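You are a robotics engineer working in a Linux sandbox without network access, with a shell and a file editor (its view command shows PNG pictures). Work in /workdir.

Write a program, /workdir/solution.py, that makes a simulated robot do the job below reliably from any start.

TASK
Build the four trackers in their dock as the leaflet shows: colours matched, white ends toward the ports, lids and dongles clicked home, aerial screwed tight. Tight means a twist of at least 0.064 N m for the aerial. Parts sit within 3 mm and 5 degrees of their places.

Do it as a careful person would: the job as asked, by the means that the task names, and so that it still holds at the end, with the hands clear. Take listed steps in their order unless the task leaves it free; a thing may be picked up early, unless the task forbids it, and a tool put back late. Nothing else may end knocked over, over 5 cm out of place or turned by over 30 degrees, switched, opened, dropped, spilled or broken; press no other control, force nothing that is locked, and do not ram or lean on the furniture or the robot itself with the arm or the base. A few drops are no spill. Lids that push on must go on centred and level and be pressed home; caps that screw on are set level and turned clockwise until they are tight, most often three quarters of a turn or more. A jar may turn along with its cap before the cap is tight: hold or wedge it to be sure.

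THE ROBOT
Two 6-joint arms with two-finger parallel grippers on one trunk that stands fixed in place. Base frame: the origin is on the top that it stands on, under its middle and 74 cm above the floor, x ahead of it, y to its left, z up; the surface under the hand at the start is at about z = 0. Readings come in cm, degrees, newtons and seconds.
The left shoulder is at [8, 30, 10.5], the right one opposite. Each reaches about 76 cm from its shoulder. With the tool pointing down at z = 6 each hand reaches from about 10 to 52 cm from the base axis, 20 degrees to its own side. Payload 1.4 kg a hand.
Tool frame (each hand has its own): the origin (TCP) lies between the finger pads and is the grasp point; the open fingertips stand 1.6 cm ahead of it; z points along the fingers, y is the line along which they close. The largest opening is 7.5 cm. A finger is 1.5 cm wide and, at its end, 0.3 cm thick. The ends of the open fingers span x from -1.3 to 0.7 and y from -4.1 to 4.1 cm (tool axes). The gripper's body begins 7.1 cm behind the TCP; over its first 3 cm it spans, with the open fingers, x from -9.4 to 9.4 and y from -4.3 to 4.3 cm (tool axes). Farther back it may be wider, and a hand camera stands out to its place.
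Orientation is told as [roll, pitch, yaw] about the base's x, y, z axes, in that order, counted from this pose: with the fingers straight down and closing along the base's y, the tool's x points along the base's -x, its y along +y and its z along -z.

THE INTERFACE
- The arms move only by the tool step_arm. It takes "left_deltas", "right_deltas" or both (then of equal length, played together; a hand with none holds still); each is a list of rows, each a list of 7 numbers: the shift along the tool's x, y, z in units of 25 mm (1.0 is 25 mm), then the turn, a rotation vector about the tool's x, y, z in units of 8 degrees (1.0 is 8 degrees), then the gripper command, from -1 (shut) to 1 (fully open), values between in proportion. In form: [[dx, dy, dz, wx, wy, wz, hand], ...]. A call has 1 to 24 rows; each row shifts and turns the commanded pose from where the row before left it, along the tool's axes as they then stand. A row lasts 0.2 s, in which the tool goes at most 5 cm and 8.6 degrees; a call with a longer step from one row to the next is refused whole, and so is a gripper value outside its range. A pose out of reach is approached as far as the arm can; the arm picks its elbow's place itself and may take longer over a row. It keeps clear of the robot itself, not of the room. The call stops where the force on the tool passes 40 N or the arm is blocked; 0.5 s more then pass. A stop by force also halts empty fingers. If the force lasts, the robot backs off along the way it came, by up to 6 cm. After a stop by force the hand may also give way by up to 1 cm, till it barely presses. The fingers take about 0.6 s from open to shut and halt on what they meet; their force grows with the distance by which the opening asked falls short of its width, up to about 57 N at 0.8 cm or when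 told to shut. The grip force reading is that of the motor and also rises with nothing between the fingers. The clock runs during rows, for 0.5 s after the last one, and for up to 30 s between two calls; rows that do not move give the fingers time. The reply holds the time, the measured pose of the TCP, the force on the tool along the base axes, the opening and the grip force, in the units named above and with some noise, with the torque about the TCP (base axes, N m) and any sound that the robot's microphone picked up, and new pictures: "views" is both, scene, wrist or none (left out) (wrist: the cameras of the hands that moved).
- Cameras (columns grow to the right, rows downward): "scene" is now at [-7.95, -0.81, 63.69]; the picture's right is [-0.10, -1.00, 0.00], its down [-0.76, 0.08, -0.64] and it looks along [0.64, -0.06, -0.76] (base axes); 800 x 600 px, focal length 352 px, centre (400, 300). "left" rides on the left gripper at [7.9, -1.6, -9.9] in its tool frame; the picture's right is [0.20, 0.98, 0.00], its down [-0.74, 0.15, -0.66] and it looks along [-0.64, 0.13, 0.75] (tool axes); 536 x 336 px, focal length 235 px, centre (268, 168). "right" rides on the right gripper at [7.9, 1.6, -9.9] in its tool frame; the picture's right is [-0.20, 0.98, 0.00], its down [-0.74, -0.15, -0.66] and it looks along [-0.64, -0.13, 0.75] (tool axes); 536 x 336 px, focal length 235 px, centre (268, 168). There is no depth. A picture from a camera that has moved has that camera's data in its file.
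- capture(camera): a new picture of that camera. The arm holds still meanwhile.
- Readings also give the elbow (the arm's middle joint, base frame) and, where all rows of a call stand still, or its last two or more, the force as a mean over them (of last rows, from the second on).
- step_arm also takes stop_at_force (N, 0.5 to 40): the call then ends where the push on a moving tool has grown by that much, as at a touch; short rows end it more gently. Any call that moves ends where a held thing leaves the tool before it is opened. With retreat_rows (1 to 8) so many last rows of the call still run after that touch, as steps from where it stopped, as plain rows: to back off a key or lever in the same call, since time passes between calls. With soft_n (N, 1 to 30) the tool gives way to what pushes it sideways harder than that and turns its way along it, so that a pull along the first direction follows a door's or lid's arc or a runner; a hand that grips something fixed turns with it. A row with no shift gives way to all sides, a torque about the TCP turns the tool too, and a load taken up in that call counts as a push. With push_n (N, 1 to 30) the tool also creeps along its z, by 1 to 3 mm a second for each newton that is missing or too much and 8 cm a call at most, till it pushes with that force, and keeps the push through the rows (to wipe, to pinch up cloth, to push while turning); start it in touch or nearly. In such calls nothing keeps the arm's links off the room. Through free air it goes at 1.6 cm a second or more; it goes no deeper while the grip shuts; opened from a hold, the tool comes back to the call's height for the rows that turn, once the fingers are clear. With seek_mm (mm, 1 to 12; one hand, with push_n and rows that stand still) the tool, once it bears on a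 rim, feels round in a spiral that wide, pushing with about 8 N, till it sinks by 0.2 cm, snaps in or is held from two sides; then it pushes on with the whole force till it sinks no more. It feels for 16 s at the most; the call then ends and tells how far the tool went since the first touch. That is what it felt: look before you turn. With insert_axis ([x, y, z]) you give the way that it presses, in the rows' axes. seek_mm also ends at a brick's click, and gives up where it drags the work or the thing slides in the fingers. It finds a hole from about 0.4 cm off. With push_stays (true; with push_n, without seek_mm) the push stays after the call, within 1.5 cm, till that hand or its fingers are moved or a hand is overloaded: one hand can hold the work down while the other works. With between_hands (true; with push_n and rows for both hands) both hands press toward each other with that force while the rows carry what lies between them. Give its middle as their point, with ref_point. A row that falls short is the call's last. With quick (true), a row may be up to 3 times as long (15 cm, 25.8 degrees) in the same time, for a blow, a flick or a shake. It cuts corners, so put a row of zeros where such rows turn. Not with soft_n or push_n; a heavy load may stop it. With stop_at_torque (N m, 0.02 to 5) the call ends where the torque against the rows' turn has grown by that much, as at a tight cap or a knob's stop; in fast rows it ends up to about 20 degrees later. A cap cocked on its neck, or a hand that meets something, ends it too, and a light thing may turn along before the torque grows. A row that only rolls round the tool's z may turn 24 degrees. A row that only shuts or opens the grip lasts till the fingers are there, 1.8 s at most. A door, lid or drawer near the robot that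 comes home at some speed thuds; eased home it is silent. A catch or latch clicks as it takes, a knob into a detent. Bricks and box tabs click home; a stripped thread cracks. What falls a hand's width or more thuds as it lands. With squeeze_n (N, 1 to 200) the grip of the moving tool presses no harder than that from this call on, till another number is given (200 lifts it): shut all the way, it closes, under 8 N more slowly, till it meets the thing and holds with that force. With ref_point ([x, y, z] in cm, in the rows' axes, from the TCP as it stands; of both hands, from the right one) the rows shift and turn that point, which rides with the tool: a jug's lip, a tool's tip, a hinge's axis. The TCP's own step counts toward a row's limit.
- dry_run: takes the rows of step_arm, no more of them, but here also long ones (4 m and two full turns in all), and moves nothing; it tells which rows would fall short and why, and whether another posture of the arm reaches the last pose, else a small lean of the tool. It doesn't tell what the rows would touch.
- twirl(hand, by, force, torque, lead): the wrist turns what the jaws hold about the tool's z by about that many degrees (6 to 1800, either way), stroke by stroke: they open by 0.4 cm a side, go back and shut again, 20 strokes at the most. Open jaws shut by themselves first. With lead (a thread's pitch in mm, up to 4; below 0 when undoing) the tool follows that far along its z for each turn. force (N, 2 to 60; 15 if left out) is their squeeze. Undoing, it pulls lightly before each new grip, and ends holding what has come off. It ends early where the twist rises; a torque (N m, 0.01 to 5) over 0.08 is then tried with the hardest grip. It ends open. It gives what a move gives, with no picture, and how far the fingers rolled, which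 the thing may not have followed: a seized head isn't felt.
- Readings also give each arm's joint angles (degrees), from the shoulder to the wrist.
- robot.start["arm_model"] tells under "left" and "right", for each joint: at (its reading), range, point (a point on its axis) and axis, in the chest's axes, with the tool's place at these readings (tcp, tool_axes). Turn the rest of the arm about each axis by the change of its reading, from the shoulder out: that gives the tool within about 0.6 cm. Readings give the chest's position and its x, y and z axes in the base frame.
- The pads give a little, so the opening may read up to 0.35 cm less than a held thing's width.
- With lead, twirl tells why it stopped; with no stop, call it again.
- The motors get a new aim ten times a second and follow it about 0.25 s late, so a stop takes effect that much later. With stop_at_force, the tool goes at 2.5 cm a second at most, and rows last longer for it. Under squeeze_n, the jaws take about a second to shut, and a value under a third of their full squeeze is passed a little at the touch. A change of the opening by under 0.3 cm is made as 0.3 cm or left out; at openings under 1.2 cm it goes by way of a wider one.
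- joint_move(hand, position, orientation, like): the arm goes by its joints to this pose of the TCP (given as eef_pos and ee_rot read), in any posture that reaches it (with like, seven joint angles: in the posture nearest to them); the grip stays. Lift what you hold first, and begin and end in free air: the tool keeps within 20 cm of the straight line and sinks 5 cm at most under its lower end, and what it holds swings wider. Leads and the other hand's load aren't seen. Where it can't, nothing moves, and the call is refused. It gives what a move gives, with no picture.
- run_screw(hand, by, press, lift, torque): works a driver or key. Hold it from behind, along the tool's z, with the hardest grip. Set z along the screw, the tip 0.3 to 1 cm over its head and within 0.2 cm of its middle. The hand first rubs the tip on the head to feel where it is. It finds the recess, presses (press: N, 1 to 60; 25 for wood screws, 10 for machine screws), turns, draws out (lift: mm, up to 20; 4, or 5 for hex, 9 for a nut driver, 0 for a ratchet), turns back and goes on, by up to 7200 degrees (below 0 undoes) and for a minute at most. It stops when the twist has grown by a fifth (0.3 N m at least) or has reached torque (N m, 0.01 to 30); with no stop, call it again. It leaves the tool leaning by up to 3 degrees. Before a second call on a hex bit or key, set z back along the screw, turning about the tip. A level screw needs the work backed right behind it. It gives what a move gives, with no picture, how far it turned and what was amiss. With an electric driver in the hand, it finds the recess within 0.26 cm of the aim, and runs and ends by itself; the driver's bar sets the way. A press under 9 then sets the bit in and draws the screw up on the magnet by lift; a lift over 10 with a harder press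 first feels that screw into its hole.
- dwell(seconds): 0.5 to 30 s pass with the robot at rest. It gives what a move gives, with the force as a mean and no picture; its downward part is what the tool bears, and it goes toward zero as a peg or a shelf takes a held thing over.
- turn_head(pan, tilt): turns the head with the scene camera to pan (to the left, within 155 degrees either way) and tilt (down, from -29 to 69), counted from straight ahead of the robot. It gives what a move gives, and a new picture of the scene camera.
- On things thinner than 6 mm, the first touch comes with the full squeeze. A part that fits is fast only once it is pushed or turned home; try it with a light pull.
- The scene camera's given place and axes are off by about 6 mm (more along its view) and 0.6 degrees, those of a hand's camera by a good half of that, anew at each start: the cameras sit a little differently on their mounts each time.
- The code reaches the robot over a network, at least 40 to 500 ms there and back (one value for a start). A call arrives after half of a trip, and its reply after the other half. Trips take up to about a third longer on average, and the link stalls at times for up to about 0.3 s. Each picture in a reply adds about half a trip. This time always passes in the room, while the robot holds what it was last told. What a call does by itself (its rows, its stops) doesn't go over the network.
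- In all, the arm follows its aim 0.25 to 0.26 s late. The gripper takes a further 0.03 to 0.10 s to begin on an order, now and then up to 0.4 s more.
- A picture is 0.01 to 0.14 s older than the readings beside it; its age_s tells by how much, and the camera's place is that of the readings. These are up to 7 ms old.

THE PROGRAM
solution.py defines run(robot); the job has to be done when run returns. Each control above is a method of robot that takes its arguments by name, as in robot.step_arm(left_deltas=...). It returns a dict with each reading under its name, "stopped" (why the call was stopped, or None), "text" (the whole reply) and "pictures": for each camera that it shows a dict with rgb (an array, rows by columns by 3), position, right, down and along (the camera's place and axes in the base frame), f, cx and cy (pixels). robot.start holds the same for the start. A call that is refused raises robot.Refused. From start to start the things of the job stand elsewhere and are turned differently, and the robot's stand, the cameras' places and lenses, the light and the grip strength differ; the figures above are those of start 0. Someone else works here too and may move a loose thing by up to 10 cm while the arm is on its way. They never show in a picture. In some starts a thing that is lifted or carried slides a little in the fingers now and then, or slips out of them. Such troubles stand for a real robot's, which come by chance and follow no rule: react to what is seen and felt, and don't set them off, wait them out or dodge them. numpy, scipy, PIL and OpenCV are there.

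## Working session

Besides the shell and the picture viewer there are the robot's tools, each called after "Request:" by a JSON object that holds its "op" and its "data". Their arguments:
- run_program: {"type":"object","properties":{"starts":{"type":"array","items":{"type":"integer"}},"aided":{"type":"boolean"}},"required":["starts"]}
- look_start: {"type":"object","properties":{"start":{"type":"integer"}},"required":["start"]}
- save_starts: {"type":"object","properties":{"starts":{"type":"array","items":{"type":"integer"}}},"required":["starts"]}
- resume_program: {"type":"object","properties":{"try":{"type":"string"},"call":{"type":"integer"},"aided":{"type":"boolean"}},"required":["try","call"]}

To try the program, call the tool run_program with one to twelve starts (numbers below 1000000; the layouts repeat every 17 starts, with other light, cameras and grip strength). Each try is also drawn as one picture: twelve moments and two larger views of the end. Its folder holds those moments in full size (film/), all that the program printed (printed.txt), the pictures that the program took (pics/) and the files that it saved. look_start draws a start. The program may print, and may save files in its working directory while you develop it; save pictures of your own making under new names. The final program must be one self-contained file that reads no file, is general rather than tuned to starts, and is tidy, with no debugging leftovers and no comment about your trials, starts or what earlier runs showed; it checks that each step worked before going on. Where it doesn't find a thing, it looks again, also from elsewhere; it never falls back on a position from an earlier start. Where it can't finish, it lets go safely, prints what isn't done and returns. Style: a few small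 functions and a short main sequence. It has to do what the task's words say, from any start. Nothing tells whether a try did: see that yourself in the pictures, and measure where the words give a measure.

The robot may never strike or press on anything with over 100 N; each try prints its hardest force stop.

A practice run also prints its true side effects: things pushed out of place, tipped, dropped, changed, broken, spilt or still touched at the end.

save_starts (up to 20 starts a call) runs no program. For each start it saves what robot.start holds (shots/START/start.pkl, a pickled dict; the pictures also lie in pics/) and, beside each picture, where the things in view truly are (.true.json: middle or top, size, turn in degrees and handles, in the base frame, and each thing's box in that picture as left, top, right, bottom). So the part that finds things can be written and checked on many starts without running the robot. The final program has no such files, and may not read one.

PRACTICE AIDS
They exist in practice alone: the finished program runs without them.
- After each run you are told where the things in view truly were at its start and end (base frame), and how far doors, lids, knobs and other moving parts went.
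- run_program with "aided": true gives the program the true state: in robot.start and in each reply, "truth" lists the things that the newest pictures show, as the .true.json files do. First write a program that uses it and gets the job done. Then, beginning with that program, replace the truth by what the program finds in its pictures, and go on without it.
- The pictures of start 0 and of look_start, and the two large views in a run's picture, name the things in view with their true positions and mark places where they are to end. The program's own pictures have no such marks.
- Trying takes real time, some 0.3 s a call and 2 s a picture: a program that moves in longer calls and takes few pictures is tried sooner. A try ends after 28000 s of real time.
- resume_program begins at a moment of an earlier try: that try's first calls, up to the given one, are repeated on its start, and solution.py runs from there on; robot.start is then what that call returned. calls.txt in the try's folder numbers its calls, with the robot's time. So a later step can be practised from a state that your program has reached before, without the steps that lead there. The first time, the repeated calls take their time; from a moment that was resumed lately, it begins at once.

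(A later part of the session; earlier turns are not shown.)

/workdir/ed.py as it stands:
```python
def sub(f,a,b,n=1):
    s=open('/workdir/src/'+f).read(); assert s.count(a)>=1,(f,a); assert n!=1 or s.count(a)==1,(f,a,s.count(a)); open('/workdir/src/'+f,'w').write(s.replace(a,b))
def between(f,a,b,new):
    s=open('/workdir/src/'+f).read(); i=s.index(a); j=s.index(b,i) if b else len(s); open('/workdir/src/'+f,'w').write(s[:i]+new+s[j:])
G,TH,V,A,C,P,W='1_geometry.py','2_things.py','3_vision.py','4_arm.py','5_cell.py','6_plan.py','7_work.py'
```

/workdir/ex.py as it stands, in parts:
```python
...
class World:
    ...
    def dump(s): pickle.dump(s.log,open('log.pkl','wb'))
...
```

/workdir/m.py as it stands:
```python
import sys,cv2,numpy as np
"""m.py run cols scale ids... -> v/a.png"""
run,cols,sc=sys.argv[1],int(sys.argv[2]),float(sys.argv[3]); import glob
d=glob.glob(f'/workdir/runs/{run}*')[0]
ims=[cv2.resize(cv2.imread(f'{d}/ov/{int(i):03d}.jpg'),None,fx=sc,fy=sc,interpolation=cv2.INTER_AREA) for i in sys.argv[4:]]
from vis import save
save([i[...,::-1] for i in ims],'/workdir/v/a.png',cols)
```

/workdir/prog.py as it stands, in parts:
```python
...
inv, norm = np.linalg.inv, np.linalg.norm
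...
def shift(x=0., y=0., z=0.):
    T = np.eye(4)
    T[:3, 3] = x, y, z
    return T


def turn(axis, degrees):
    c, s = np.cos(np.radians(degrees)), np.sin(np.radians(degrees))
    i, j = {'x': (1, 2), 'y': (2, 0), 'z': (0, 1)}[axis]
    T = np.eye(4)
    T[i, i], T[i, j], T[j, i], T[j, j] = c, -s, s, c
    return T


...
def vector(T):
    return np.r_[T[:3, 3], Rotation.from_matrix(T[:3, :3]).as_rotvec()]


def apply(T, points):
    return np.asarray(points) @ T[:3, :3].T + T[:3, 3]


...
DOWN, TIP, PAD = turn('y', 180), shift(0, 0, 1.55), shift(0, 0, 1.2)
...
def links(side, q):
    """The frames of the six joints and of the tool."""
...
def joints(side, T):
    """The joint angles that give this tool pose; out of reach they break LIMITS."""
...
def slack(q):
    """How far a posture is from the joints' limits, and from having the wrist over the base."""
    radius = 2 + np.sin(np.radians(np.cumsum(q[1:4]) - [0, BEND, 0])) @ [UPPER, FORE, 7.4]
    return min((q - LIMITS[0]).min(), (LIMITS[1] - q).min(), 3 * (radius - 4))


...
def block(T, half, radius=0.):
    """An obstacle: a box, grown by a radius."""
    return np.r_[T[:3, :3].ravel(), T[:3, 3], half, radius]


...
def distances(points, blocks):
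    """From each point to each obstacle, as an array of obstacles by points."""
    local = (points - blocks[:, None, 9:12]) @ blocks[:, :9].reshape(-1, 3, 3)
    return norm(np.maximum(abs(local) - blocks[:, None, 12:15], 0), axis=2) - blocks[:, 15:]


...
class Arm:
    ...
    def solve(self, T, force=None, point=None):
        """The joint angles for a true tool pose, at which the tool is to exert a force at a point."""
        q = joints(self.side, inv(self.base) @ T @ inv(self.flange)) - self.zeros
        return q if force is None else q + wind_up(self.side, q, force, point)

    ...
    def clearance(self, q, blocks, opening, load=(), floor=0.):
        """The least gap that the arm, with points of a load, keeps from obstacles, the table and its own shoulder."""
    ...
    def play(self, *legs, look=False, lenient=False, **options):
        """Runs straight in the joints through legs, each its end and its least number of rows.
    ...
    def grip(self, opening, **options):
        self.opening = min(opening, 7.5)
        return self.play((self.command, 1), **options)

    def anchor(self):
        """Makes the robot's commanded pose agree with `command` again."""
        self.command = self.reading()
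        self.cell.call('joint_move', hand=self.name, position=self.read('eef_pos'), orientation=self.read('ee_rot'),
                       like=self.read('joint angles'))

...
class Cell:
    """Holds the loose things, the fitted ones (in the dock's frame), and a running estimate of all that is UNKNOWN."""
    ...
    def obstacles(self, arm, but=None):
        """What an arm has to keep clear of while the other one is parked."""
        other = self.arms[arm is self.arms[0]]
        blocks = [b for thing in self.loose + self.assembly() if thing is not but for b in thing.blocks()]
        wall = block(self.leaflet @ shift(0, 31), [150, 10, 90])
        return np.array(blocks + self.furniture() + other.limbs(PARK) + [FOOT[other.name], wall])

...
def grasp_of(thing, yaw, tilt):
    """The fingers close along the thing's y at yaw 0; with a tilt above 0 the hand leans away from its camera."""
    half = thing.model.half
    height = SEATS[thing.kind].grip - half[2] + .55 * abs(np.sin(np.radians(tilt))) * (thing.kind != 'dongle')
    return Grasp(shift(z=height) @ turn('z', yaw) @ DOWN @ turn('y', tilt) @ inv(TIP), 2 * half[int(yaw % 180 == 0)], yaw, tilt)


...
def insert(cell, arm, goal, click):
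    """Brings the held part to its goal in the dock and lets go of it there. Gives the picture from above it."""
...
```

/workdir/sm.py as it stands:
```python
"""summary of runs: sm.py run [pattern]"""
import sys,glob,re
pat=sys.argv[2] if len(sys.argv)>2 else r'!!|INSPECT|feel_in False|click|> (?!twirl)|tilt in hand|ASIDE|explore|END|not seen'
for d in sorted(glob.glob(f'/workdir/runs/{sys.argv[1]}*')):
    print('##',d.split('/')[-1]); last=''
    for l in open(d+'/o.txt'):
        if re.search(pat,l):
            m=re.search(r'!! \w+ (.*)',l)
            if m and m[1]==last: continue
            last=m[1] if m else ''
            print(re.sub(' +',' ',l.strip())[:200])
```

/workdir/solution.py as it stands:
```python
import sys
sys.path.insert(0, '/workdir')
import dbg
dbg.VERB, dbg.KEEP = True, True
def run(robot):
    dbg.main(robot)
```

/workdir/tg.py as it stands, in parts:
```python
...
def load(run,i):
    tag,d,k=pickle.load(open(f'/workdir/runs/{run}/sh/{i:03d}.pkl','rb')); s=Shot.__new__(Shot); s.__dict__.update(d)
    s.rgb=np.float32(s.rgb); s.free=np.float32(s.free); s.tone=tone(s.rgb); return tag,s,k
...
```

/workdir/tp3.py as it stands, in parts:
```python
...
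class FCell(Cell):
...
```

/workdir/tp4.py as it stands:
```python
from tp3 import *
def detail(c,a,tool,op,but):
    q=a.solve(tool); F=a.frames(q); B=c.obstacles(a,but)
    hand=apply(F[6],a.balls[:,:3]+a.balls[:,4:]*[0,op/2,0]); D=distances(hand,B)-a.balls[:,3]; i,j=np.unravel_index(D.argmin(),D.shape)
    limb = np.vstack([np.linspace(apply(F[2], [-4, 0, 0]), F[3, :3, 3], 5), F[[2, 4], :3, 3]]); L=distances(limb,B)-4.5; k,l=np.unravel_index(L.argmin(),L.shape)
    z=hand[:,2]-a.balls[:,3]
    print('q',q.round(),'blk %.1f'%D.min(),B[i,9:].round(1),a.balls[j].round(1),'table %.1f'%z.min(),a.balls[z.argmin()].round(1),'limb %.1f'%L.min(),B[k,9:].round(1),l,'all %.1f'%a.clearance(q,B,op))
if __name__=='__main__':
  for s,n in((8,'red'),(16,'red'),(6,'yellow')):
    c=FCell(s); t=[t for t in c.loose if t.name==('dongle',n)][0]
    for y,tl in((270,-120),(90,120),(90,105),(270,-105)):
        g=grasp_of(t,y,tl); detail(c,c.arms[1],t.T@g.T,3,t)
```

```bash
cd /workdir; f(){ awk -v a=$2 -v b=$3 '$1>=a && $1<=b' runs/$1/o.txt | grep -v "dock resid" | sed 's/  */ /g; s/np.float64//g; s/array//g' | cut -c1-${4:-210}; }; declare -f f > fn.sh; f 040_start207 29 50; echo; f 040_start207 150 171; echo;  f 040_start209 186 212
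```

```text
 29 109 survey 18 dock mm [5.3, 1.0, 0.0] deg [0.0, 0.0, 1.0] bat:0.93 bat:0.84 bat:0.82 bat:0.82 rshe:0.82 gshe:0.80 lid:0.96 lid:0.93 lid:0.93 aer:0.89 bdon:0.89 lid:0.87 gdon:0.83 rac:0.78 yshe:0.78 ydon:0.7
 29 109 explore; lacks [('dongle', 'red')]
 30 120 notice im1 gone [] new []
 30 120 explored 18 aer:0.96 gdon:0.81 lid:0.96 rdon:0.75 bat:0.93 lid:0.93 lid:0.93 bdon:0.89 lid:0.87 bat:0.84 bat:0.82 bat:0.82 rshe:0.82 gshe:0.80 rac:0.78 yshe:0.78 ydon:0.73 bshe:0.62
 30 120 === install ('aerial', None) 0.0 real 62s
 30 120 plan 6.5s right ('aerial', None) [ 67.7 -35.5 5. ] q0.96 yaw 0 tilt -38 -38 cost 17.3 [0. 4.4]
 31 128 notice im2 gone [] new []
 31 128 plan 4.2s right ('aerial', None) [ 67.9 -36. 5.2] q0.88 yaw 0 tilt -38 -38 cost 26.1 ASIDE SLANT [29.5 9. ]
 32 134 notice im3 gone [] new []
 32 134 plan 5.6s right ('aerial', None) [ 68.2 -35.9 5.4] q0.73 yaw 0 tilt -38 -38 cost 30.7 ASIDE SLANT [29.5 9. ]
 33 141 notice im4 gone [] new []
 33 141 !! plan no arm can bring it to its place
 33 141 !! approach no arm can bring it to its place
 33 141 !! install no arm can bring it to its place
 33 141 PRINT Trying again: no arm can bring it to its place.
 33 141 recover
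 42 166 survey 18 dock mm [5.3, 1.0, 0.0] deg [0.0, 0.0, 1.0] bat:0.94 bat:0.83 bat:0.83 gshe:0.82 rshe:0.82 bat:0.81 lid:0.95 lid:0.93 lid:0.93 ydon:0.91 aer:0.90 lid:0.87 bdon:0.87 rac:0.82 gdon:0.79 yshe:0.7
 42 166 === install ('aerial', None) 0.0 real 103s
 42 166 plan 3.6s right ('aerial', None) [ 66.9 -35.5 4.9] q0.90 yaw 360 tilt -38 -38 cost 16.1 [0. 4.4]
 43 183 notice im5 gone [] new []
 44 186 straddle q0.58 mm [0.4, -0.3, 0.1] deg [0.0, -0.0, 0.1] im6
 45 188 straddle moved mm [0.4, -0.3, 0.1] deg [0.0, -0.0, 0.1] true-est [-6.9, -6.2, -0.6] yaw 70/0 tilt 0 landed mm [0.3, 1.5, -0.3] deg [0.0, -0.1, -0.1]
 47 192 took w 1.47 of 1.52 43.2
 48 197 sight 0.49 mm [2.1, 0.1, 4.8] deg [-0.0, -3.4, 0.0] true-est in dock [0.3, -0.8, 2.2] tilt 0/3 im7 
 49 199 sight 0.54 mm [1.9, -0.1, 0.3] deg [-0.1, 1.2, -0.1] true-est in dock [-0.7, -1.4, 1.9] tilt 3/2 im8 
 50 202 sight 0.82 mm [0.7, -0.2, 0.2] deg [-0.2, 2.5, -0.2] true-est in dock [-2.1, -2.1, 1.6] tilt 1/2 im9 

 151 574 plan 0.2s right ('shell', 'yellow') [ 34.5 -21. 0.9] q1.00 yaw 0 tilt -8 -8 cost 1.1 [-3.5 -2.2]
 152 575 notice im41 gone [] new []
 153 578 straddle q0.52 mm [0.9, -0.3, 0.0] deg [0.0, -0.0, -0.3] im42
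 156 582 straddle moved mm [0.9, -0.3, 0.0] deg [0.0, -0.0, -0.3] true-est [-5.8, -3.0, 1.4] yaw -60/-60 tilt 0 landed mm [0.2, 0.1, 0.5] deg [0.1, 0.2, -0.0]
 158 585 took w 5.92 of 5.98 43.7
 159 589 sight 0.89 mm [0.2, -0.3, 0.4] deg [0.1, 0.2, -0.1] true-est in dock [0.0, -0.4, 1.8] tilt 1/1 im43 
 160 592 sight 0.91 mm [-0.1, -0.0, 0.0] deg [0.1, 0.2, 0.0] true-est in dock [0.1, -0.5, 1.8] tilt 1/1 im44 
 161 595 sight 0.92 mm [-0.0, -0.0, 0.0] deg [0.1, 0.0, 0.0] true-est in dock [0.4, -0.5, 1.1] tilt 0/0 im45 
 163 606 feel_in True mm [0.5, 0.1, -0.0] deg [0.4, 0.1, 0.2]
 166 610 inspect q0.89 mm [0.8, -0.6, -1.0] deg [0.3, -0.3, 0.0] im46
 166 610 INSPECT ('shell', 'yellow') ok TRUE off [0.4, -0.5, 0.8] yaw 0 tilt 0
 166 610 === install ('shell', 'green') 3.5 real 293s
 166 610 plan 0.3s left ('shell', 'green') [ 7.9 15. 0.6] q0.82 yaw 0 tilt 8 8 cost 1.0 [ 3.5 -2.2]
 168 619 notice im47 gone [] new []
 169 621 > step_arm None ["left hand out of reach, approached as far as the arm can: row 6 (row 6: the arm would meet the robot's body; short by 0.4 cm and 0.0 degrees)"] {'left': [-0.2, -0.7, -0.1]}
 170 622 !! straddle the left arm stopped: out of reach
 170 622 !! take the left arm stopped: out of reach
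 170 622 !! install the left arm stopped: out of reach
 170 622 PRINT Trying again: the left arm stopped: out of reach.
 170 622 recover

 187 655 feel_in False mm [-6.3, 10.1, 12.8] deg [1.0, -0.5, 0.8]
 189 658 sight 0.94 mm [-0.0, 0.0, 0.0] deg [-0.0, -0.1, -0.0] true-est in dock [-0.7, 0.7, 1.3] tilt 3/2 im62 
 190 661 sight 0.93 mm [-0.0, -0.0, 0.0] deg [-0.1, -0.0, 0.0] true-est in dock [-0.4, 0.4, 1.8] tilt 1/0 im63 
 191 663 > step_arm None ["left hand out of reach, approached as far as the arm can: row 2 (row 2: the arm can't take that pose from this posture; short by 0.5 cm and 0.0 degrees)"] {'left': [-0.8, 1.7, 0.6]}
 192 664 !! install the left arm stopped: out of reach
 192 664 PRINT Trying again: the left arm stopped: out of reach.
 192 664 recover
 193 666 set down [27. 0. 0.79]
 204 695 survey 11 dock mm [2.1, -1.1, 0.0] deg [0.0, 0.0, -0.3] bat:0.92 bat:0.88 lid:0.97 lid:0.93 lid:0.88 lid:0.81 gdon:0.80 ydon:0.72 bdon:0.71 rac:0.70 rdon:0.60
 204 695 === install ('battery', None) -3.5 real 314s
 204 695 plan 0.9s right ('battery', None) [26.9 0.3 0.7] q0.88 yaw 180 tilt -16 -16 cost 2.7 [-3.5 -2.4]
 205 707 notice im64 gone [] new []
 206 710 straddle q0.71 mm [1.1, 1.0, 0.1] deg [0.0, -0.1, -0.2] im65
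 207 712 straddle moved mm [1.1, 1.0, 0.1] deg [0.0, -0.1, -0.2] true-est [0.3, 0.2, 1.5] yaw -90/-90 tilt 0 landed mm [-0.7, 0.7, -0.3] deg [-0.2, -0.1, 0.4]
 209 715 took w 3.91 of 3.96 40.6
 210 718 sight 0.94 mm [0.7, 0.2, 0.2] deg [0.1, -0.1, 0.4] true-est in dock [-0.1, 0.3, 2.2] tilt 0/1 im66 
 211 720 sight 0.91 mm [0.1, 0.0, 0.0] deg [0.1, 0.0, 0.1] true-est in dock [0.3, 0.0, 1.6] tilt 1/0 im67 
 212 723 sight 0.91 mm [-0.1, -0.0, 0.3] deg [0.0, 0.8, 0.1] true-est in dock [-0.4, 0.4, 1.3] tilt 1/1 im68 
```

```bash
cd /workdir; . ./fn.sh; grep -h "INSPECT\|=== install\|feel_in" runs/040_start209/o.txt | head -42 | sed 's/  */ /g' | cut -c1-110; echo; f 040_start219 108 150 170;  grep -h "INSPECT\|feel_in" runs/040_start219/o.txt | head -20 | sed 's/  */ /g' | cut -c1-110
```

```text
 35 151 === install ('aerial', None) 0.0 real 75s
 45 180 feel_in False mm [1.1, -0.8, 8.2] deg [-0.2, -0.0, 0.2]
 50 193 feel_in True mm [0.6, 0.3, 2.7] deg [-0.0, 0.0, -0.0]
 53 198 INSPECT ('aerial', None) ok no truth
 62 310 === install ('shell', 'green') 3.5 real 134s
 86 378 feel_in True mm [-1.3, 0.5, -0.7] deg [-0.2, 0.2, 0.2]
 89 382 INSPECT ('shell', 'green') ok TRUE off [-0.9, 0.8, 0.8] yaw 0 tilt 0
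 89 382 === install ('shell', 'yellow') -3.5 real 162s
 99 416 feel_in True mm [-1.0, 0.4, -0.3] deg [-0.3, 0.2, 0.0]
 102 421 INSPECT ('shell', 'yellow') ok TRUE off [-0.8, 0.5, 0.8] yaw 0 tilt 0
 102 421 === install ('shell', 'blue') 10.5 real 180s
 119 466 feel_in True mm [-0.6, 0.4, -1.3] deg [-0.3, 0.3, 0.2]
 122 471 INSPECT ('shell', 'blue') ok TRUE off [-0.3, -0.1, 0.8] yaw 0 tilt 0
 122 471 === install ('shell', 'red') -10.5 real 202s
 133 506 feel_in True mm [0.1, 0.2, -0.4] deg [-0.5, 0.7, 0.3]
 136 510 INSPECT ('shell', 'red') ok TRUE off [0.6, 0.9, 0.8] yaw 0 tilt 0
 136 510 === install ('battery', None) 3.5 real 219s
 150 547 feel_in True mm [-0.2, -1.5, -2.0] deg [-0.4, 0.2, -0.1]
 153 551 INSPECT ('battery', None) ok TRUE off [-1.6, -0.1, 0.1] yaw 0 tilt 0
 153 551 === install ('battery', None) -3.5 real 237s
 165 590 feel_in True mm [-0.2, -0.9, -1.2] deg [-0.4, 0.7, -0.4]
 168 594 INSPECT ('battery', None) ASTRAY TRUE off [-0.2, 0.3, 0.1] yaw -1 tilt 0
 181 635 feel_in False mm [-2.8, 9.1, 13.0] deg [0.8, -0.5, 0.7]
 187 655 feel_in False mm [-6.3, 10.1, 12.8] deg [1.0, -0.5, 0.8]
 204 695 === install ('battery', None) -3.5 real 314s
 214 735 feel_in False mm [-4.2, -3.0, 13.3] deg [0.3, 1.7, -0.1]
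 220 755 feel_in False mm [-7.5, 13.0, 14.7] deg [4.1, 2.0, 0.3]
 226 775 feel_in False mm [1.3, -4.7, 13.0] deg [0.1, 0.7, -0.6]
 232 796 feel_in False mm [-7.9, 11.4, 14.6] deg [3.2, 2.1, 0.3]
 238 816 feel_in False mm [-8.2, 10.5, 14.9] deg [3.5, 2.1, 0.3]
 244 836 feel_in False mm [1.0, -1.4, 13.5] deg [0.6, 0.5, -0.6]
 258 871 === install ('battery', None) -3.5 real 408s
 269 912 feel_in False mm [8.1, -6.6, 12.2] deg [-0.2, -1.1, -0.6]
 275 932 feel_in False mm [7.7, -7.3, 12.8] deg [-0.6, -1.3, -0.6]
 281 952 feel_in False mm [0.9, -3.7, 12.5] deg [0.4, -0.3, -0.1]
 287 972 feel_in False mm [1.5, -4.7, 12.1] deg [0.3, -0.2, -0.1]
 293 992 feel_in False mm [-3.9, 12.6, 13.3] deg [3.6, 0.5, 0.7]
 299 1013 feel_in False mm [5.1, 11.3, 13.1] deg [3.0, -0.8, 0.2]
 313 1047 === install ('battery', None) -3.5 real 502s
 324 1090 feel_in False mm [-6.2, -9.5, 12.6] deg [-0.9, 2.1, 0.8]
 330 1110 feel_in False mm [-1.1, -6.4, 12.1] deg [-0.2, 1.3, 0.5]
 336 1130 feel_in False mm [-1.5, -4.7, 12.6] deg [-0.2, 1.3, 0.3]

 108 506 inspect q0.88 mm [-0.9, 0.3, -1.1] deg [0.3, 0.3, -0.1] im31
 108 506 INSPECT ('shell', 'blue') ok TRUE off [-1.0, -0.4, 0.8] yaw -1 tilt 0
 108 506 === install ('battery', None) -3.5 real 217s
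 108 506 plan 0.8s right ('battery', None) [44.9 -2.1 0.6] q0.92 yaw 180 tilt -8 -8 cost 1.4 [-3.5 -2.4]
 110 517 notice im32 gone [] new []
 111 520 straddle q0.83 mm [-0.2, 2.0, 0.5] deg [0.0, 0.0, -0.4] im33
 114 524 straddle moved mm [-0.2, 2.0, 0.5] deg [0.0, 0.0, -0.4] true-est [-3.1, 1.1, 0.1] yaw -153/-154 tilt 0 landed mm [-0.4, 0.0, 0.2] deg [0.1, 0.3, 0.0]
 116 527 > step_arm stopped in row 4 (right hand): the held thing left the tool; the commanded pose is now the measured one ['stopped in row 4 (right hand): the held thin
 117 528 !! take the right arm stopped: stopped in row 4 (right hand): the held thing left the tool; the commanded pose is now the measured one
 117 528 !! install the right arm stopped: stopped in row 4 (right hand): the held thing left the tool; the commanded pose is now the measured one
 117 528 PRINT Trying again: the right arm stopped: stopped in row 4 (right hand): the held thing left the tool; the commanded pose is now the measured one.
 117 528 recover
 126 549 survey 13 dock mm [-1.6, 0.6, 0.0] deg [0.0, 0.0, -0.7] bat:0.95 bat:0.93 bat:0.93 bat:0.91 lid:0.98 lid:0.94 lid:0.92 lid:0.91 gdon:0.87 rac:0.84 bdon:0.78 ydon
 126 549 === install ('battery', None) -3.5 real 238s
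 126 549 plan 0.5s right ('battery', None) [44.9 -1.8 0.7] q0.93 yaw 180 tilt -8 -8 cost 3.0 [-3.5 -2.4]
 127 561 notice im34 gone [] new []
 128 563 straddle q0.84 mm [0.0, 2.1, 0.5] deg [-0.0, -0.0, -0.4] im35
 130 566 straddle moved mm [0.0, 2.1, 0.5] deg [-0.0, -0.0, -0.4] true-est [-2.9, 1.5, -0.1] yaw -148/-149 tilt 0 landed mm [-0.4, 0.1, -0.7] deg [-0.0, 0.1, -0.2]
 132 569 took w 3.91 of 3.96 40.7
 133 573 sight 0.83 mm [1.0, 0.2, 2.8] deg [0.1, 0.8, 0.0] true-est in dock [-0.0, 0.1, 1.3] tilt 1/1 im36 
 134 576 sight 0.87 mm [-0.0, -0.1, 0.1] deg [0.0, 0.0, -0.2] true-est in dock [0.1, 0.5, 1.6] tilt 0/0 im37 
 135 578 sight 0.92 mm [0.1, 0.0, 0.1] deg [0.0, 0.2, -0.0] true-est in dock [0.1, 0.6, 1.3] tilt 0/0 im38 
 137 589 feel_in True mm [-0.2, 1.1, -1.5] deg [0.6, -0.3, -0.1]
 140 593 inspect q0.34 mm [0.2, -7.5, -0.2] deg [-0.6, -0.4, 179.9] im39
 140 593 INSPECT ('battery', None) ok TRUE off [-1.1, 1.6, 0.1] yaw 0 tilt 0
 140 593 === install ('battery', None) 3.5 real 257s
 140 593 plan 0.5s right ('battery', None) [28.3 13. 0.7] q0.93 yaw 0 tilt -8 -8 cost 2.2 [ 3.5 -2.4]
 141 598 notice im40 gone [] new []
 142 600 straddle q0.86 mm [2.6, -1.6, 0.4] deg [0.0, 0.0, -0.4] im41
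 144 603 straddle moved mm [2.6, -1.6, 0.4] deg [0.0, 0.0, -0.4] true-est [-2.3, 0.7, -0.5] yaw 7/7 tilt 0 landed mm [-0.4, -0.5, -0.6] deg [0.2, 0.1, 0.1]
 146 606 took w 3.89 of 3.96 40.9
 147 610 sight 0.98 mm [0.2, 0.1, 4.9] deg [0.1, -1.0, -0.2] true-est in dock [-0.0, 0.4, 2.2] tilt 1/1 im42 
 148 612 sight 0.95 mm [-0.1, 0.0, 0.0] deg [0.1, -0.1, -0.0] true-est in dock [-0.0, 0.1, 1.8] tilt 0/0 im43 
 149 615 sight 0.95 mm [-0.1, 0.0, 0.1] deg [0.1, -0.0, -0.1] true-est in dock [-0.1, 0.4, 1.6] tilt 1/0 im44 
 39 147 feel_in True mm [0.8, 0.4, 3.8] deg [0.1, -0.1, 0.1]
 42 150 INSPECT ('aerial', None) ok no truth
 62 388 feel_in True mm [0.0, -0.5, -0.4] deg [-0.0, -0.5, -0.0]
 65 392 INSPECT ('shell', 'yellow') ok TRUE off [0.1, 0.2, 0.8] yaw 0 tilt 0
 76 423 feel_in True mm [0.3, 0.2, 0.3] deg [-0.1, -0.3, -0.1]
 79 427 INSPECT ('shell', 'green') ok TRUE off [0.3, 0.7, 0.8] yaw 0 tilt 0
 91 463 feel_in True mm [1.3, 1.0, -1.2] deg [-0.1, -0.5, -0.0]
 94 466 INSPECT ('shell', 'red') ok TRUE off [0.5, 1.7, 0.8] yaw 0 tilt 0
 105 503 feel_in True mm [0.2, 0.3, -1.1] deg [-0.1, 0.1, -0.1]
 108 506 INSPECT ('shell', 'blue') ok TRUE off [-1.0, -0.4, 0.8] yaw -1 tilt 0
 137 589 feel_in True mm [-0.2, 1.1, -1.5] deg [0.6, -0.3, -0.1]
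 140 593 INSPECT ('battery', None) ok TRUE off [-1.1, 1.6, 0.1] yaw 0 tilt 0
 151 626 feel_in True mm [0.8, 1.4, -2.0] deg [0.2, -0.5, -0.1]
 154 630 INSPECT ('battery', None) ASTRAY TRUE off [-0.3, 0.8, 0.1] yaw 0 tilt 0
 167 664 feel_in False mm [0.6, -0.8, 13.9] deg [-0.5, -0.8, 0.4]
 173 682 feel_in False mm [-0.6, -1.8, 13.2] deg [-0.6, -0.8, 0.4]
 179 701 feel_in False mm [1.8, -1.7, 13.6] deg [-0.8, -0.5, 0.8]
 185 719 feel_in False mm [-1.3, -0.3, 13.0] deg [-0.6, -0.2, 0.4]
 191 738 feel_in False mm [3.3, -1.2, 14.1] deg [-1.3, -1.4, 0.5]
 197 757 feel_in False mm [5.4, -8.2, 13.3] deg [-2.5, -1.4, 0.5]
```

```bash
cd /workdir; . ./fn.sh; f 040_start207 51 112 150 | grep -v "> step\|survey"; f 040_start215 312 318 170; python3 sm.py 040_start215 "feel_in False|explore;|wander|SLANT|click False"; grep -h " inspect q" runs/040*/o.txt runs/039*/o.txt | sed 's/.*inspect //' | awk '{gsub(/[][,]/," "); d=sqrt($3^2+$4^2+$5^2); a=sqrt($7^2+$8^2+$9^2); printf "%s/%.1f/%.1f ", $1,d,a}'
```

```text
 51 207 feel_in False mm [-1.4, 0.9, 7.6] deg [0.1, -0.1, -0.1]
 53 210 sight 0.71 mm [0.0, -0.1, -0.0] deg [-0.0, -0.0, -0.1] true-est in dock [-1.3, -1.9, 1.6] tilt 1/1 im10 
 54 212 sight 0.74 mm [0.1, -0.1, 0.0] deg [-0.1, -0.0, -0.1] true-est in dock [-1.8, -2.4, 1.8] tilt 1/0 im11 
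 55 215 sight 0.75 mm [-0.0, -0.1, -0.0] deg [0.0, -0.1, -0.0] true-est in dock [-1.7, -1.9, 1.7] tilt 1/0 im12 
 56 220 feel_in False mm [-0.5, 0.1, 7.4] deg [0.0, -0.4, -0.3]
 58 223 sight 0.70 mm [0.0, -0.0, -0.0] deg [-0.1, -0.0, -0.0] true-est in dock [-2.2, -1.8, 1.7] tilt 1/1 im13 
 59 225 sight 0.70 mm [0.0, 0.0, -0.0] deg [0.0, -0.1, 0.0] true-est in dock [-2.1, -2.0, 2.2] tilt 1/0 im14 
 60 228 sight 0.74 mm [-0.1, -0.0, 0.0] deg [-0.0, -0.1, -0.0] true-est in dock [-1.5, -1.7, 1.7] tilt 1/0 im15 
 61 233 feel_in False mm [-1.2, 1.5, 7.5] deg [0.2, 0.0, -0.0]
 63 236 sight 0.73 mm [-0.1, -0.0, -0.0] deg [-0.0, -0.1, -0.0] true-est in dock [-2.1, -2.0, 1.8] tilt 1/1 im16 
 64 238 sight 0.74 mm [-0.0, 0.0, -0.0] deg [-0.0, -0.1, 0.0] true-est in dock [-1.2, -1.8, 2.2] tilt 1/0 im17 
 65 241 sight 0.72 mm [0.0, -0.0, -0.0] deg [0.0, -0.1, -0.0] true-est in dock [-2.2, -1.9, 2.4] tilt 0/0 im18 
 66 246 feel_in False mm [-0.4, 0.8, 7.5] deg [0.1, -0.3, -0.0]
 68 249 sight 0.64 mm [-0.0, 0.0, -0.0] deg [-0.1, -0.0, -0.0] true-est in dock [-2.1, -1.5, 2.3] tilt 1/1 im19 
 69 251 sight 0.69 mm [0.1, 0.0, -0.0] deg [-0.0, -0.0, 0.0] true-est in dock [-1.7, -1.5, 2.0] tilt 0/0 im20 
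 70 254 sight 0.67 mm [-0.1, 0.0, 0.0] deg [0.0, -0.1, 0.0] true-est in dock [-1.4, -1.7, 2.5] tilt 0/0 im21 
 71 259 feel_in False mm [-1.4, 0.2, 7.2] deg [0.1, -0.3, -0.1]
 73 262 sight 0.69 mm [-0.1, 0.0, 0.0] deg [-0.1, -0.1, -0.0] true-est in dock [-1.3, -1.6, 2.3] tilt 1/1 im22 
 74 264 sight 0.72 mm [-0.0, 0.0, 0.0] deg [0.0, -0.1, -0.0] true-est in dock [-1.7, -1.3, 2.5] tilt 0/0 im23 
 75 267 sight 0.74 mm [0.0, -0.0, 0.0] deg [0.0, -0.1, -0.0] true-est in dock [-1.7, -1.5, 1.6] tilt 0/0 im24 
 76 272 feel_in False mm [-1.6, 1.7, 7.0] deg [0.3, -0.4, -0.1]
 78 275 sight 0.72 mm [-0.1, 0.0, -0.0] deg [-0.1, -0.1, -0.0] true-est in dock [-2.0, -1.6, 2.0] tilt 1/1 im25 
 78 275 !! install it does not go in
 78 275 PRINT Trying again: it does not go in.
 78 275 recover
 79 277 set down [32. 6. 4.25]
 90 306 === install ('aerial', None) 0.0 real 180s
 90 306 plan 0.6s left ('aerial', None) [30.8 5.8 4.2] q0.90 yaw 225 tilt 0 0 cost 1.5 [0. 4.4]
 91 322 notice im26 gone [] new []
 92 325 straddle q0.52 mm [0.2, 1.3, -0.3] deg [-0.0, 0.2, -0.0] im27
 93 327 straddle moved mm [0.2, 1.3, -0.3] deg [-0.0, 0.2, -0.0] true-est [-0.7, -6.5, 1.9] yaw 72/-0 tilt 0 landed mm [-0.3, 0.3, -0.6] deg [-0.4, -0
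 95 331 took w 1.47 of 1.52 45.9
 96 333 sight 0.88 mm [-0.3, -0.2, 0.1] deg [-0.3, 0.5, 0.0] true-est in dock [-0.1, 0.3, 0.1] tilt 0/1 im28 
 97 336 sight 0.82 mm [-0.1, -0.0, -0.1] deg [-0.1, 0.1, -0.0] true-est in dock [0.8, 0.2, 0.6] tilt 0/1 im29 
 98 339 sight 0.85 mm [-0.1, -0.0, -0.0] deg [0.0, -0.0, -0.0] true-est in dock [0.2, 0.6, 0.8] tilt 1/0 im30 
 99 343 feel_in True mm [-0.4, -0.7, 3.2] deg [-0.1, 0.4, -0.0]
 102 347 inspect q0.73 mm [-0.7, -0.9, 0.7] deg [0.3, 0.0, 0.0] im31
 102 347 INSPECT ('aerial', None) ok TRUE off [-0.4, 0.0, 4.5] yaw 73 tilt 0
 102 347 tighten
 104 354 straddle q0.59 mm [2.2, -1.6, 0.2] deg [0.0, 0.0, -0.1] im32
 106 357 straddle moved mm [2.2, -1.6, 0.2] deg [0.0, 0.0, -0.1] true-est [-3.2, -1.9, 4.3] yaw 33/-39 tilt 0 landed mm [-0.4, -0.1, -0.3] deg [0.1, -
 107 422 > twirl None ['fingers rolled: 720.0', 'strokes: 5'] {}
 108 461 > twirl the twist at the wrist rose to the torque asked for ['fingers rolled: 367.0', 'strokes: 4', 'stopped: the twist at the wrist rose to 
 111 465 === install ('shell', 'red') -10.5 real 230s
 111 465 plan 0.2s right ('shell', 'red') [19.7 23.2 0.4] q0.81 yaw 270 tilt -24 -24 cost 5.6 [-10.5 -2.2]
 314 939 inspect q0.87 mm [0.6, 0.5, -0.7] deg [-0.6, -0.1, -0.1] im104
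 314 939 INSPECT ('lid', None) ok TRUE off [0.3, 0.1, -0.0] yaw -180 tilt 0
 314 939 === install ('dongle', 'red') -10.5 real 447s
 314 939 plan 0.3s left ('dongle', 'red') [ 13.2 -14. 0.6] q0.94 yaw 90 tilt 66 0 cost 6.2 [-10.5 4.4]
 316 947 notice im105 gone [] new []
 317 950 straddle q0.41 mm [-1.5, -0.1, 1.1] deg [0.0, 0.3, -0.0] im106
 317 950 !! straddle it is not under the hand
 317 950 !! take it is not under the hand
 317 950 !! install it is not under the hand
 317 950 PRINT Trying again: it is not under the hand.
 317 950 recover
## 040_start215
32 114 explore; lacks [('battery', None)]
33 126 explore; lacks [('battery', None)]
34 129 explore; lacks [('battery', None)]
36 138 explore; lacks [('battery', None)]
38 146 explore; lacks [('battery', None)]
40 155 explore; lacks [('battery', None)]
42 164 explore; lacks [('battery', None)]
297 896 feel_in False mm [-3.1, 0.1, 2.2] deg [-1.0, 0.7, -0.3]
303 914 feel_in False mm [-4.2, -0.3, 1.8] deg [-0.2, 0.8, -0.5]
359 1046 feel_in False mm [-1.0, 3.0, 10.0] deg [0.7, 0.0, -0.2]
401 1134 feel_in False mm [-1.3, -0.4, 9.0] deg [0.2, 0.6, -0.3]
408 1154 feel_in False mm [-1.9, 0.5, 9.1] deg [0.3, 0.9, -0.3]
415 1174 feel_in False mm [-1.9, -0.6, 8.7] deg [0.4, 0.7, -0.3]
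q0.73/1.3/0.3 q0.57/1.1/0.7 q0.89/1.4/0.4 q0.72/2.0/0.5 q0.84/0.4/0.3 q0.76/1.0/0.3 q0.81/1.1/0.5 q0.90/0.8/0.2 q0.16/9.3/179.9 q0.48/6.3/90.1 q0.86/1.6/0.2 q0.79/1.2/0.7 q0.75/0.7/0.7 q0.86/0.6/0.5 q0.78/1.0/0.5 q0.33/6.3/90.2 q0.34/8.8/179.3 q0.35/8.7/178.9 q0.26/9.1/179.6 q0.77/1.0/1.1 q0.66/0.6/0.4 q0.77/1.1/1.0 q0.87/1.0/0.6 q0.79/0.4/0.4 q0.77/1.8/1.6 q0.91/0.6/1.4 q0.96/0.8/0.5 q0.85/1.6/0.5 q0.93/0.5/0.4 q0.87/0.8/0.5 q0.95/1.3/0.2 q0.88/1.5/0.4 q0.34/7.5/179.9 q0.49/5.0/89.8 q0.67/1.2/0.5 q0.82/1.2/0.6 q0.74/0.5/0.3 q0.80/1.4/0.5 q0.81/1.4/0.4 q0.00/8.8/179.7 q0.37/9.9/179.6 q0.00/9.8/179.7 q0.21/7.6/89.6 q0.90/1.1/0.6 q0.83/0.8/0.7 q0.90/0.3/1.5 q0.84/0.9/0.5 q0.94/1.2/1.1 q0.77/1.3/0.5 q0.98/0.8/0.3 q0.82/0.4/0.4 
```

```bash
cd /workdir; . ./fn.sh; f 040_start215 340 425 150 | grep  "sight\|gauge\|feel_in\|plan"; python3 m.py 040_start215 2 0.6 106 1 2 3 4 5
```

```text
 352 1021 gauge 0.58 mm [0.3, -11.4, 14.5] deg [-60.5, 0.4, -0.2] true-est in dock [1.2, -1.4, -0.0] tilt 4/5 im109 held [ 0.37 -0.03 2.62] tilt 4
 355 1030 sight 0.91 mm [-0.1, -0.2, 0.2] deg [-0.4, 0.1, -0.1] true-est in dock [-0.2, 1.5, 0.1] tilt 1/0 im110 
 356 1033 sight 1.00 mm [0.0, 0.1, -0.0] deg [0.1, 0.0, 0.0] true-est in dock [-0.1, 0.8, -0.2] tilt 1/0 im111 
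 357 1035 sight 1.00 mm [-0.1, -0.0, 0.0] deg [0.1, 0.1, -0.0] true-est in dock [0.7, 1.0, -0.7] tilt 1/0 im112 
 359 1046 feel_in False mm [-1.0, 3.0, 10.0] deg [0.7, 0.0, -0.2]
 360 1047 gauge 0.96 mm [-0.1, 0.6, -1.0] deg [-0.3, -0.2, 0.1] true-est in dock [0.6, 0.1, 0.7] tilt 1/0 im113 held [0.32 0.01 2.7 ] tilt 4
 362 1050 sight 0.92 mm [-0.0, -0.1, 0.0] deg [-0.3, 0.0, -0.0] true-est in dock [0.4, 0.1, 1.2] tilt 1/0 im114 
 363 1053 sight 0.95 mm [0.0, 0.1, 0.0] deg [0.2, -0.0, -0.0] true-est in dock [0.8, -0.1, 0.9] tilt 1/0 im115 
 364 1055 sight 0.96 mm [-0.1, 0.0, 0.0] deg [0.1, 0.1, -0.0] true-est in dock [0.2, 0.6, 1.2] tilt 1/0 im116 
 366 1067 feel_in True mm [-0.5, 0.5, 5.9] deg [-0.1, 0.2, 0.1]
 372 1075 plan 0.2s left ('dongle', 'yellow') [16.4 6.5 0.6] q0.85 yaw 270 tilt -78 0 cost 5.3 [-3.5 4.4]
 395 1115 gauge 0.48 mm [-0.1, -15.9, 14.8] deg [-71.9, -0.2, 0.2] true-est in dock [0.5, 1.3, 0.0] tilt 7/7 im120 held [-0.25 -0.01 2.88] tilt -7
 397 1118 sight 0.75 mm [-0.0, -0.0, -0.1] deg [0.0, 0.0, -0.0] true-est in dock [0.7, 0.5, -0.1] tilt 1/1 im121 
 398 1121 sight 0.73 mm [-0.0, -0.1, -0.0] deg [-0.2, 0.0, -0.0] true-est in dock [0.5, 0.6, 0.5] tilt 1/0 im122 
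 399 1123 sight 0.79 mm [0.1, -0.0, -0.0] deg [-0.3, -0.1, -0.0] true-est in dock [0.3, 0.8, 0.2] tilt 1/0 im123 
 401 1134 feel_in False mm [-1.3, -0.4, 9.0] deg [0.2, 0.6, -0.3]
 402 1135 gauge 0.57 mm [-0.0, 0.4, -0.4] deg [-0.4, -0.0, -0.0] true-est in dock [0.7, 0.6, 0.9] tilt 3/1 im124 held [-0.22 -0.01 2.94] tilt -6
 404 1138 sight 0.74 mm [0.0, -0.1, -0.0] deg [-0.1, -0.1, -0.0] true-est in dock [0.6, 1.3, 1.0] tilt 3/0 im125 
 405 1141 sight 0.71 mm [0.0, 0.0, 0.0] deg [0.3, -0.0, 0.0] true-est in dock [0.1, 0.4, 0.7] tilt 3/1 im126 
 406 1143 sight 0.77 mm [0.0, -0.0, 0.0] deg [0.2, -0.1, 0.0] true-est in dock [0.3, 0.9, 0.4] tilt 3/1 im127 
 408 1154 feel_in False mm [-1.9, 0.5, 9.1] deg [0.3, 0.9, -0.3]
 409 1155 gauge 0.65 mm [-0.1, 0.0, 0.0] deg [0.5, -0.1, -0.0] true-est in dock [-0.1, 0.5, 0.9] tilt 3/1 im128 held [-0.23 -0. 2.94] tilt -7
 411 1158 sight 0.74 mm [0.0, -0.1, -0.1] deg [-0.0, -0.0, 0.0] true-est in dock [0.6, 0.2, 0.5] tilt 3/1 im129 
 412 1160 sight 0.62 mm [0.0, -0.0, -0.0] deg [-0.0, -0.0, 0.0] true-est in dock [0.8, 0.3, 0.6] tilt 2/0 im130 
 413 1163 sight 0.80 mm [0.1, 0.0, -0.0] deg [0.0, -0.1, 0.0] true-est in dock [0.4, 0.7, 1.2] tilt 2/0 im131 
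 415 1174 feel_in False mm [-1.9, -0.6, 8.7] deg [0.4, 0.7, -0.3]
 416 1174 gauge 0.65 mm [0.0, 0.0, 0.2] deg [8.1, 0.1, -0.1] true-est in dock [0.2, -0.3, 0.9] tilt 3/9 im132 held [-0.24 0.01 2.94] tilt -15
 418 1177 sight 0.77 mm [-0.0, -0.1, -0.0] deg [-0.1, 0.0, 0.0] true-est in dock [-0.2, 0.4, 1.2] tilt 3/9 im133 
 419 1180 sight 0.68 mm [0.1, -0.1, -0.0] deg [-0.0, -0.1, 0.0] true-est in dock [0.9, -0.2, 0.8] tilt 5/0 im134 
 420 1182 sight 0.68 mm [0.0, -0.0, -0.1] deg [0.0, -0.1, 0.0] true-est in dock [0.4, -0.2, 1.4] tilt 5/0 im135 
 422 1193 feel_in True mm [0.5, 2.4, 4.6] deg [0.8, 0.2, -0.1]
```

View /workdir/v/a.png

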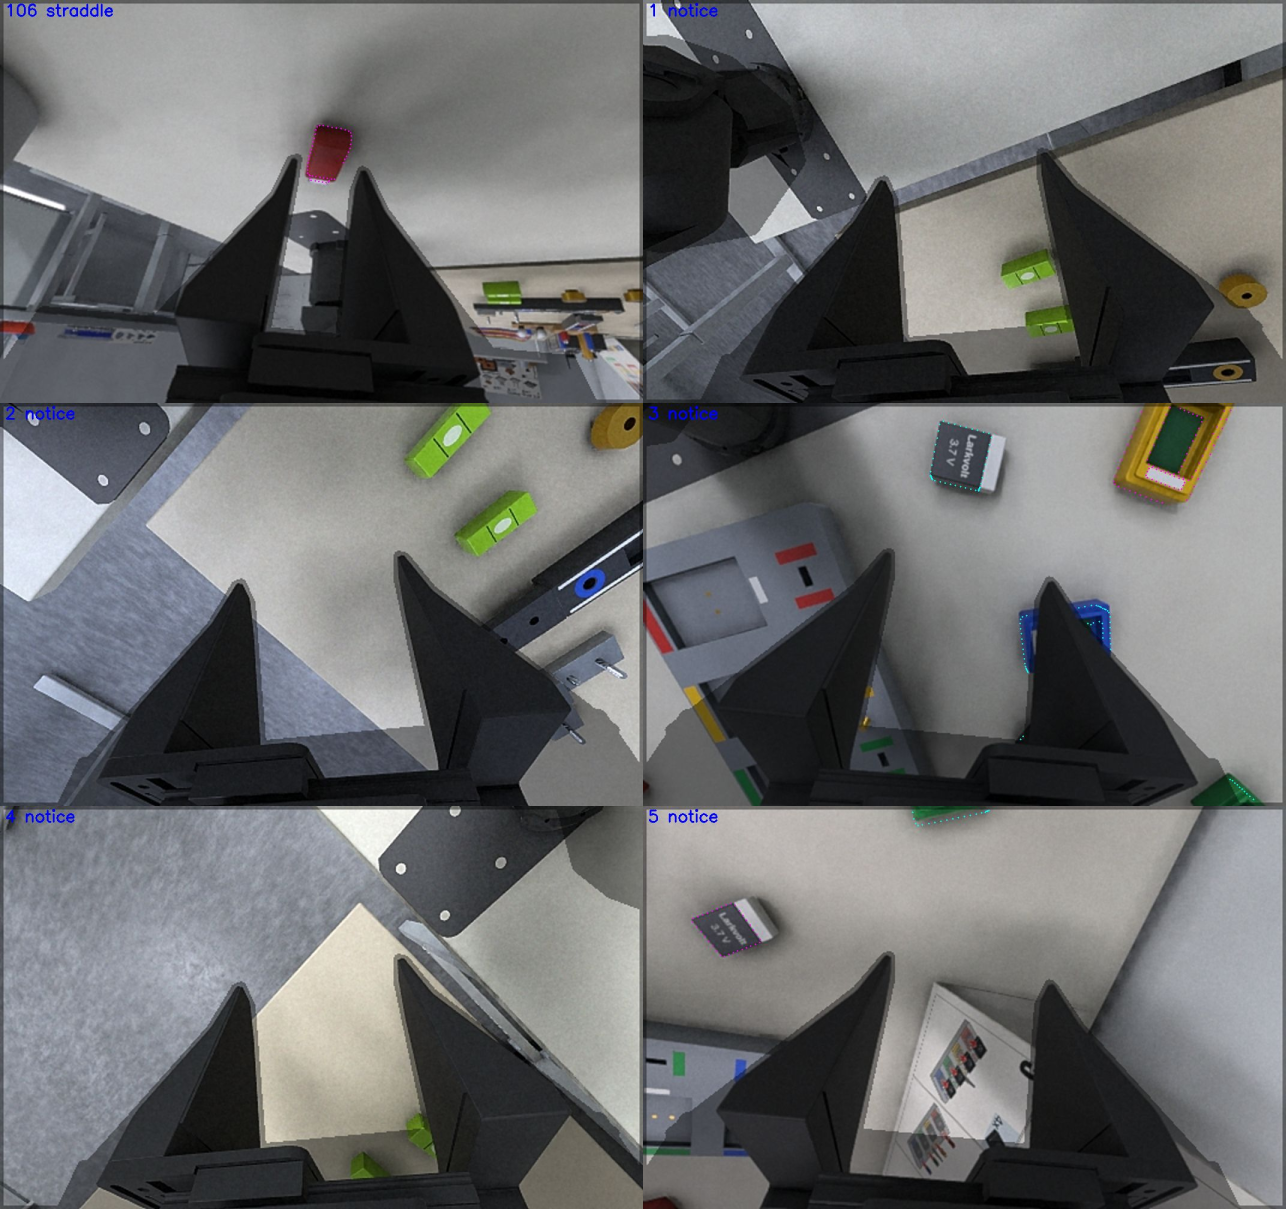

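```bash
cd /workdir; cat e1.py; ls runs/040_start215/ck runs/039_start2/ck | tr '\n' ' '; export OMP_NUM_THREADS=1; python3 - <<'E'
from tp4 import *
c=FCell(3); t=[t for t in c.loose if t.name==('shell','green')][0]; a=c.arms[0]
d=pickle.load(open('runs/040_start207/ck/166.pkl','rb')); a.__dict__.update(d[1][0]); T=[x[1] for x in d[2][0] if x[0]==('shell','green')][0]
g=grasp_of(t,0,8)
for z in(0,1.6,3.1,5):
    q=a.solve(shift(z=z)@T@g.T); F=links(1,q); hand=apply(F[6],a.balls[:,:3]+a.balls[:,4:]*[0,7.2/2,0])
    B=np.array([*STAND[:2],*FOOT.values(),block(F[1]@shift(z=UPPER/2),[0,0,UPPER/2],4.7)]); D=distances(hand,B)-a.balls[:,3]
    print(q.round(),D.min(1).round(2),a.balls[D.min(0).argmin()].round(1),a.clearance(q,c.obstacles(a,t),7.2).round(2),a.zeros.round(1))
E
```

```text
import sys
sys.path.insert(0, '/workdir')
import dbg, prog
from dbg import *
def trial(cell,arm,goal,signs,stages,off=.2):
    part,seat=arm.held,SEATS[arm.held.kind]; lag=None; dock=cell.dock
    for _ in range(2):
        shot,lag=arm.hover(shift(z=seat.rim+.7)@dock@goal@inv(arm.held.T),lag); dock=prog.sight(cell,arm,shot)
    part=arm.held; place=dock@goal; foot,depth=place@shift(z=seat.rest-part.model.half[2]),seat.rim-seat.rest; signs=np.array(signs)
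    def where():
        T=inv(foot@shift(z=depth))@arm.tool()@part.T; c=apply(T,[*signs*np.abs(seat.corner),-part.model.half[2]])
        return np.round((c-[*signs*np.abs(seat.corner),0])*[*signs,1]*10,1).tolist()
    arm.play(*arm.descent(cornered(part,foot,signs,-off,depth+.1,1),lag)[0]); o=[where()]
    for g in stages(depth):
        arm.play(*[(arm.solve(cornered(part,foot,signs,*w),foot[:3,:3]@[*(signs*np.sign(seat.corner)*[sx,sy]),-down],foot[:3,3])+lag,rows) for *w,sx,sy,down,rows in g],lenient=True); o.append(where())
    say(signs,'IN ' if o[-1][2]<-2 else 'OUT',*o)
    arm.play((arm.reading(),2)); arm.rise(seat.rim+1.5)
def exp(cell,arm,goal,click):
    prog.sight(cell, arm, arm.travel(arm.over(cell.dock @ goal @ inv(arm.held.T), 3.4), look=True))
    def alt(S,N,n=2): return lambda d:[[(-.2,d-.2,1,0,0,N,3)]]+[[(0,d-.2,1,S,0,N,4),(0,d-.2,1,S,0,N,1),(0,d-.2,1,0,0,N,2),(0,d-.2,1,0,S,N,4),(0,d-.2,1,0,S,N,1),(0,d-.2,1,0,0,N,2)]]*n+[[(0,d-.2,0,.7,.7,3,5),(0,0,0,0,0,4,2)]]
    V={'2.5/2':alt(2.5,2),'3.5/2.5':alt(3.5,2.5)}
    for n,v in V.items():
        say(n)
        for signs in((-1,1),(-1,-1))*3+((1,1),): trial(cell,arm,goal,signs,v)
    raise SystemExit
prog.insert=exp
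def run(robot):
    dbg.main(robot, resume='/workdir/runs/033_start1/ck/364.pkl')
runs/039_start2/ck: 107.pkl 124.pkl 143.pkl 163.pkl 179.pkl 194.pkl 213.pkl 233.pkl 248.pkl 276.pkl 29.pkl 314.pkl 352.pkl 406.pkl 481.pkl 61.pkl 79.pkl 94.pkl  runs/040_start215/ck: 110.pkl 126.pkl 140.pkl 153.pkl 166.pkl 180.pkl 193.pkl 213.pkl 228.pkl 263.pkl 314.pkl 326.pkl 372.pkl 428.pkl 44.pkl 464.pkl 78.pkl 92.pkl [ 59. -19. 145.  55.  83.  75.] [ 4.43  5.89  2.59 31.34  2.67] [-1.8  2.6 -6.7  0.4  1. ] 0.44 [-0.7  0.1  1.1  0.6 -1.3 -4.2]
[ 59. -21. 142.  60.  83.  75.] [ 4.67  6.97  2.55 31.38  2.61] [-1.8  2.6 -6.7  0.4  1. ] 1.57 [-0.7  0.1  1.1  0.6 -1.3 -4.2]
[ 59. -22. 140.  64.  83.  75.] [ 4.9   7.02  2.63 31.47  2.72] [-1.8  2.6 -6.7  0.4  1. ] 1.95 [-0.7  0.1  1.1  0.6 -1.3 -4.2]
[ 59. -23. 136.  69.  83.  75.] [ 5.22  7.23  3.05 31.65  3.24] [-1.8  2.6 -6.7  0.4  1. ] 2.42 [-0.7  0.1  1.1  0.6 -1.3 -4.2]
```

```bash
cd /workdir; cat > e2.py <<'E'
import sys,pickle,re
sys.path.insert(0, '/workdir')
from prog import *
def run(robot):
    c=Cell(robot); a=c.arms[0]; out=[]; r=np.random.default_rng(1)
    a.play((np.array([20,0,110,65,90,0.]),5))
    for op in (7.2,2.5):
      a.grip(op); a.anchor()
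      for k in range(130):
        sw=r.uniform(-100,20); R=turn('z',sw+r.uniform(-115,115))@DOWN@turn('y',r.normal(0,12))@turn('x',r.normal(0,4)); z=r.uniform(1.5,8)
        u=np.array([np.cos(np.radians(sw)),np.sin(np.radians(sw)),0])
        Ts=[shift(*np.array([6,30,z])+u*d)@R for d in np.arange(23,11.4,-.5)]
        q=joints(1,Ts[0])
        if slack(q)<3: continue
        path=[links(1,a.command)[6]]+Ts
        rows=[[*(vector(inv(x)@y)/([2.5]*3+[np.radians(8)]*3)).tolist(),op/3.75-1] for x,y in zip(path,path[1:])]
        try: t=robot.dry_run(left_deltas=rows)['text']
        except robot.Refused as e: t='REF '+str(e)
        out.append((op,Ts,t))
    pickle.dump(out,open('probe.pkl','wb')); print(len(out)); print(out[0][2][:500]); print(out[1][2][:500])
E
cp e2.py solution.py
```

```text
(no output)
```

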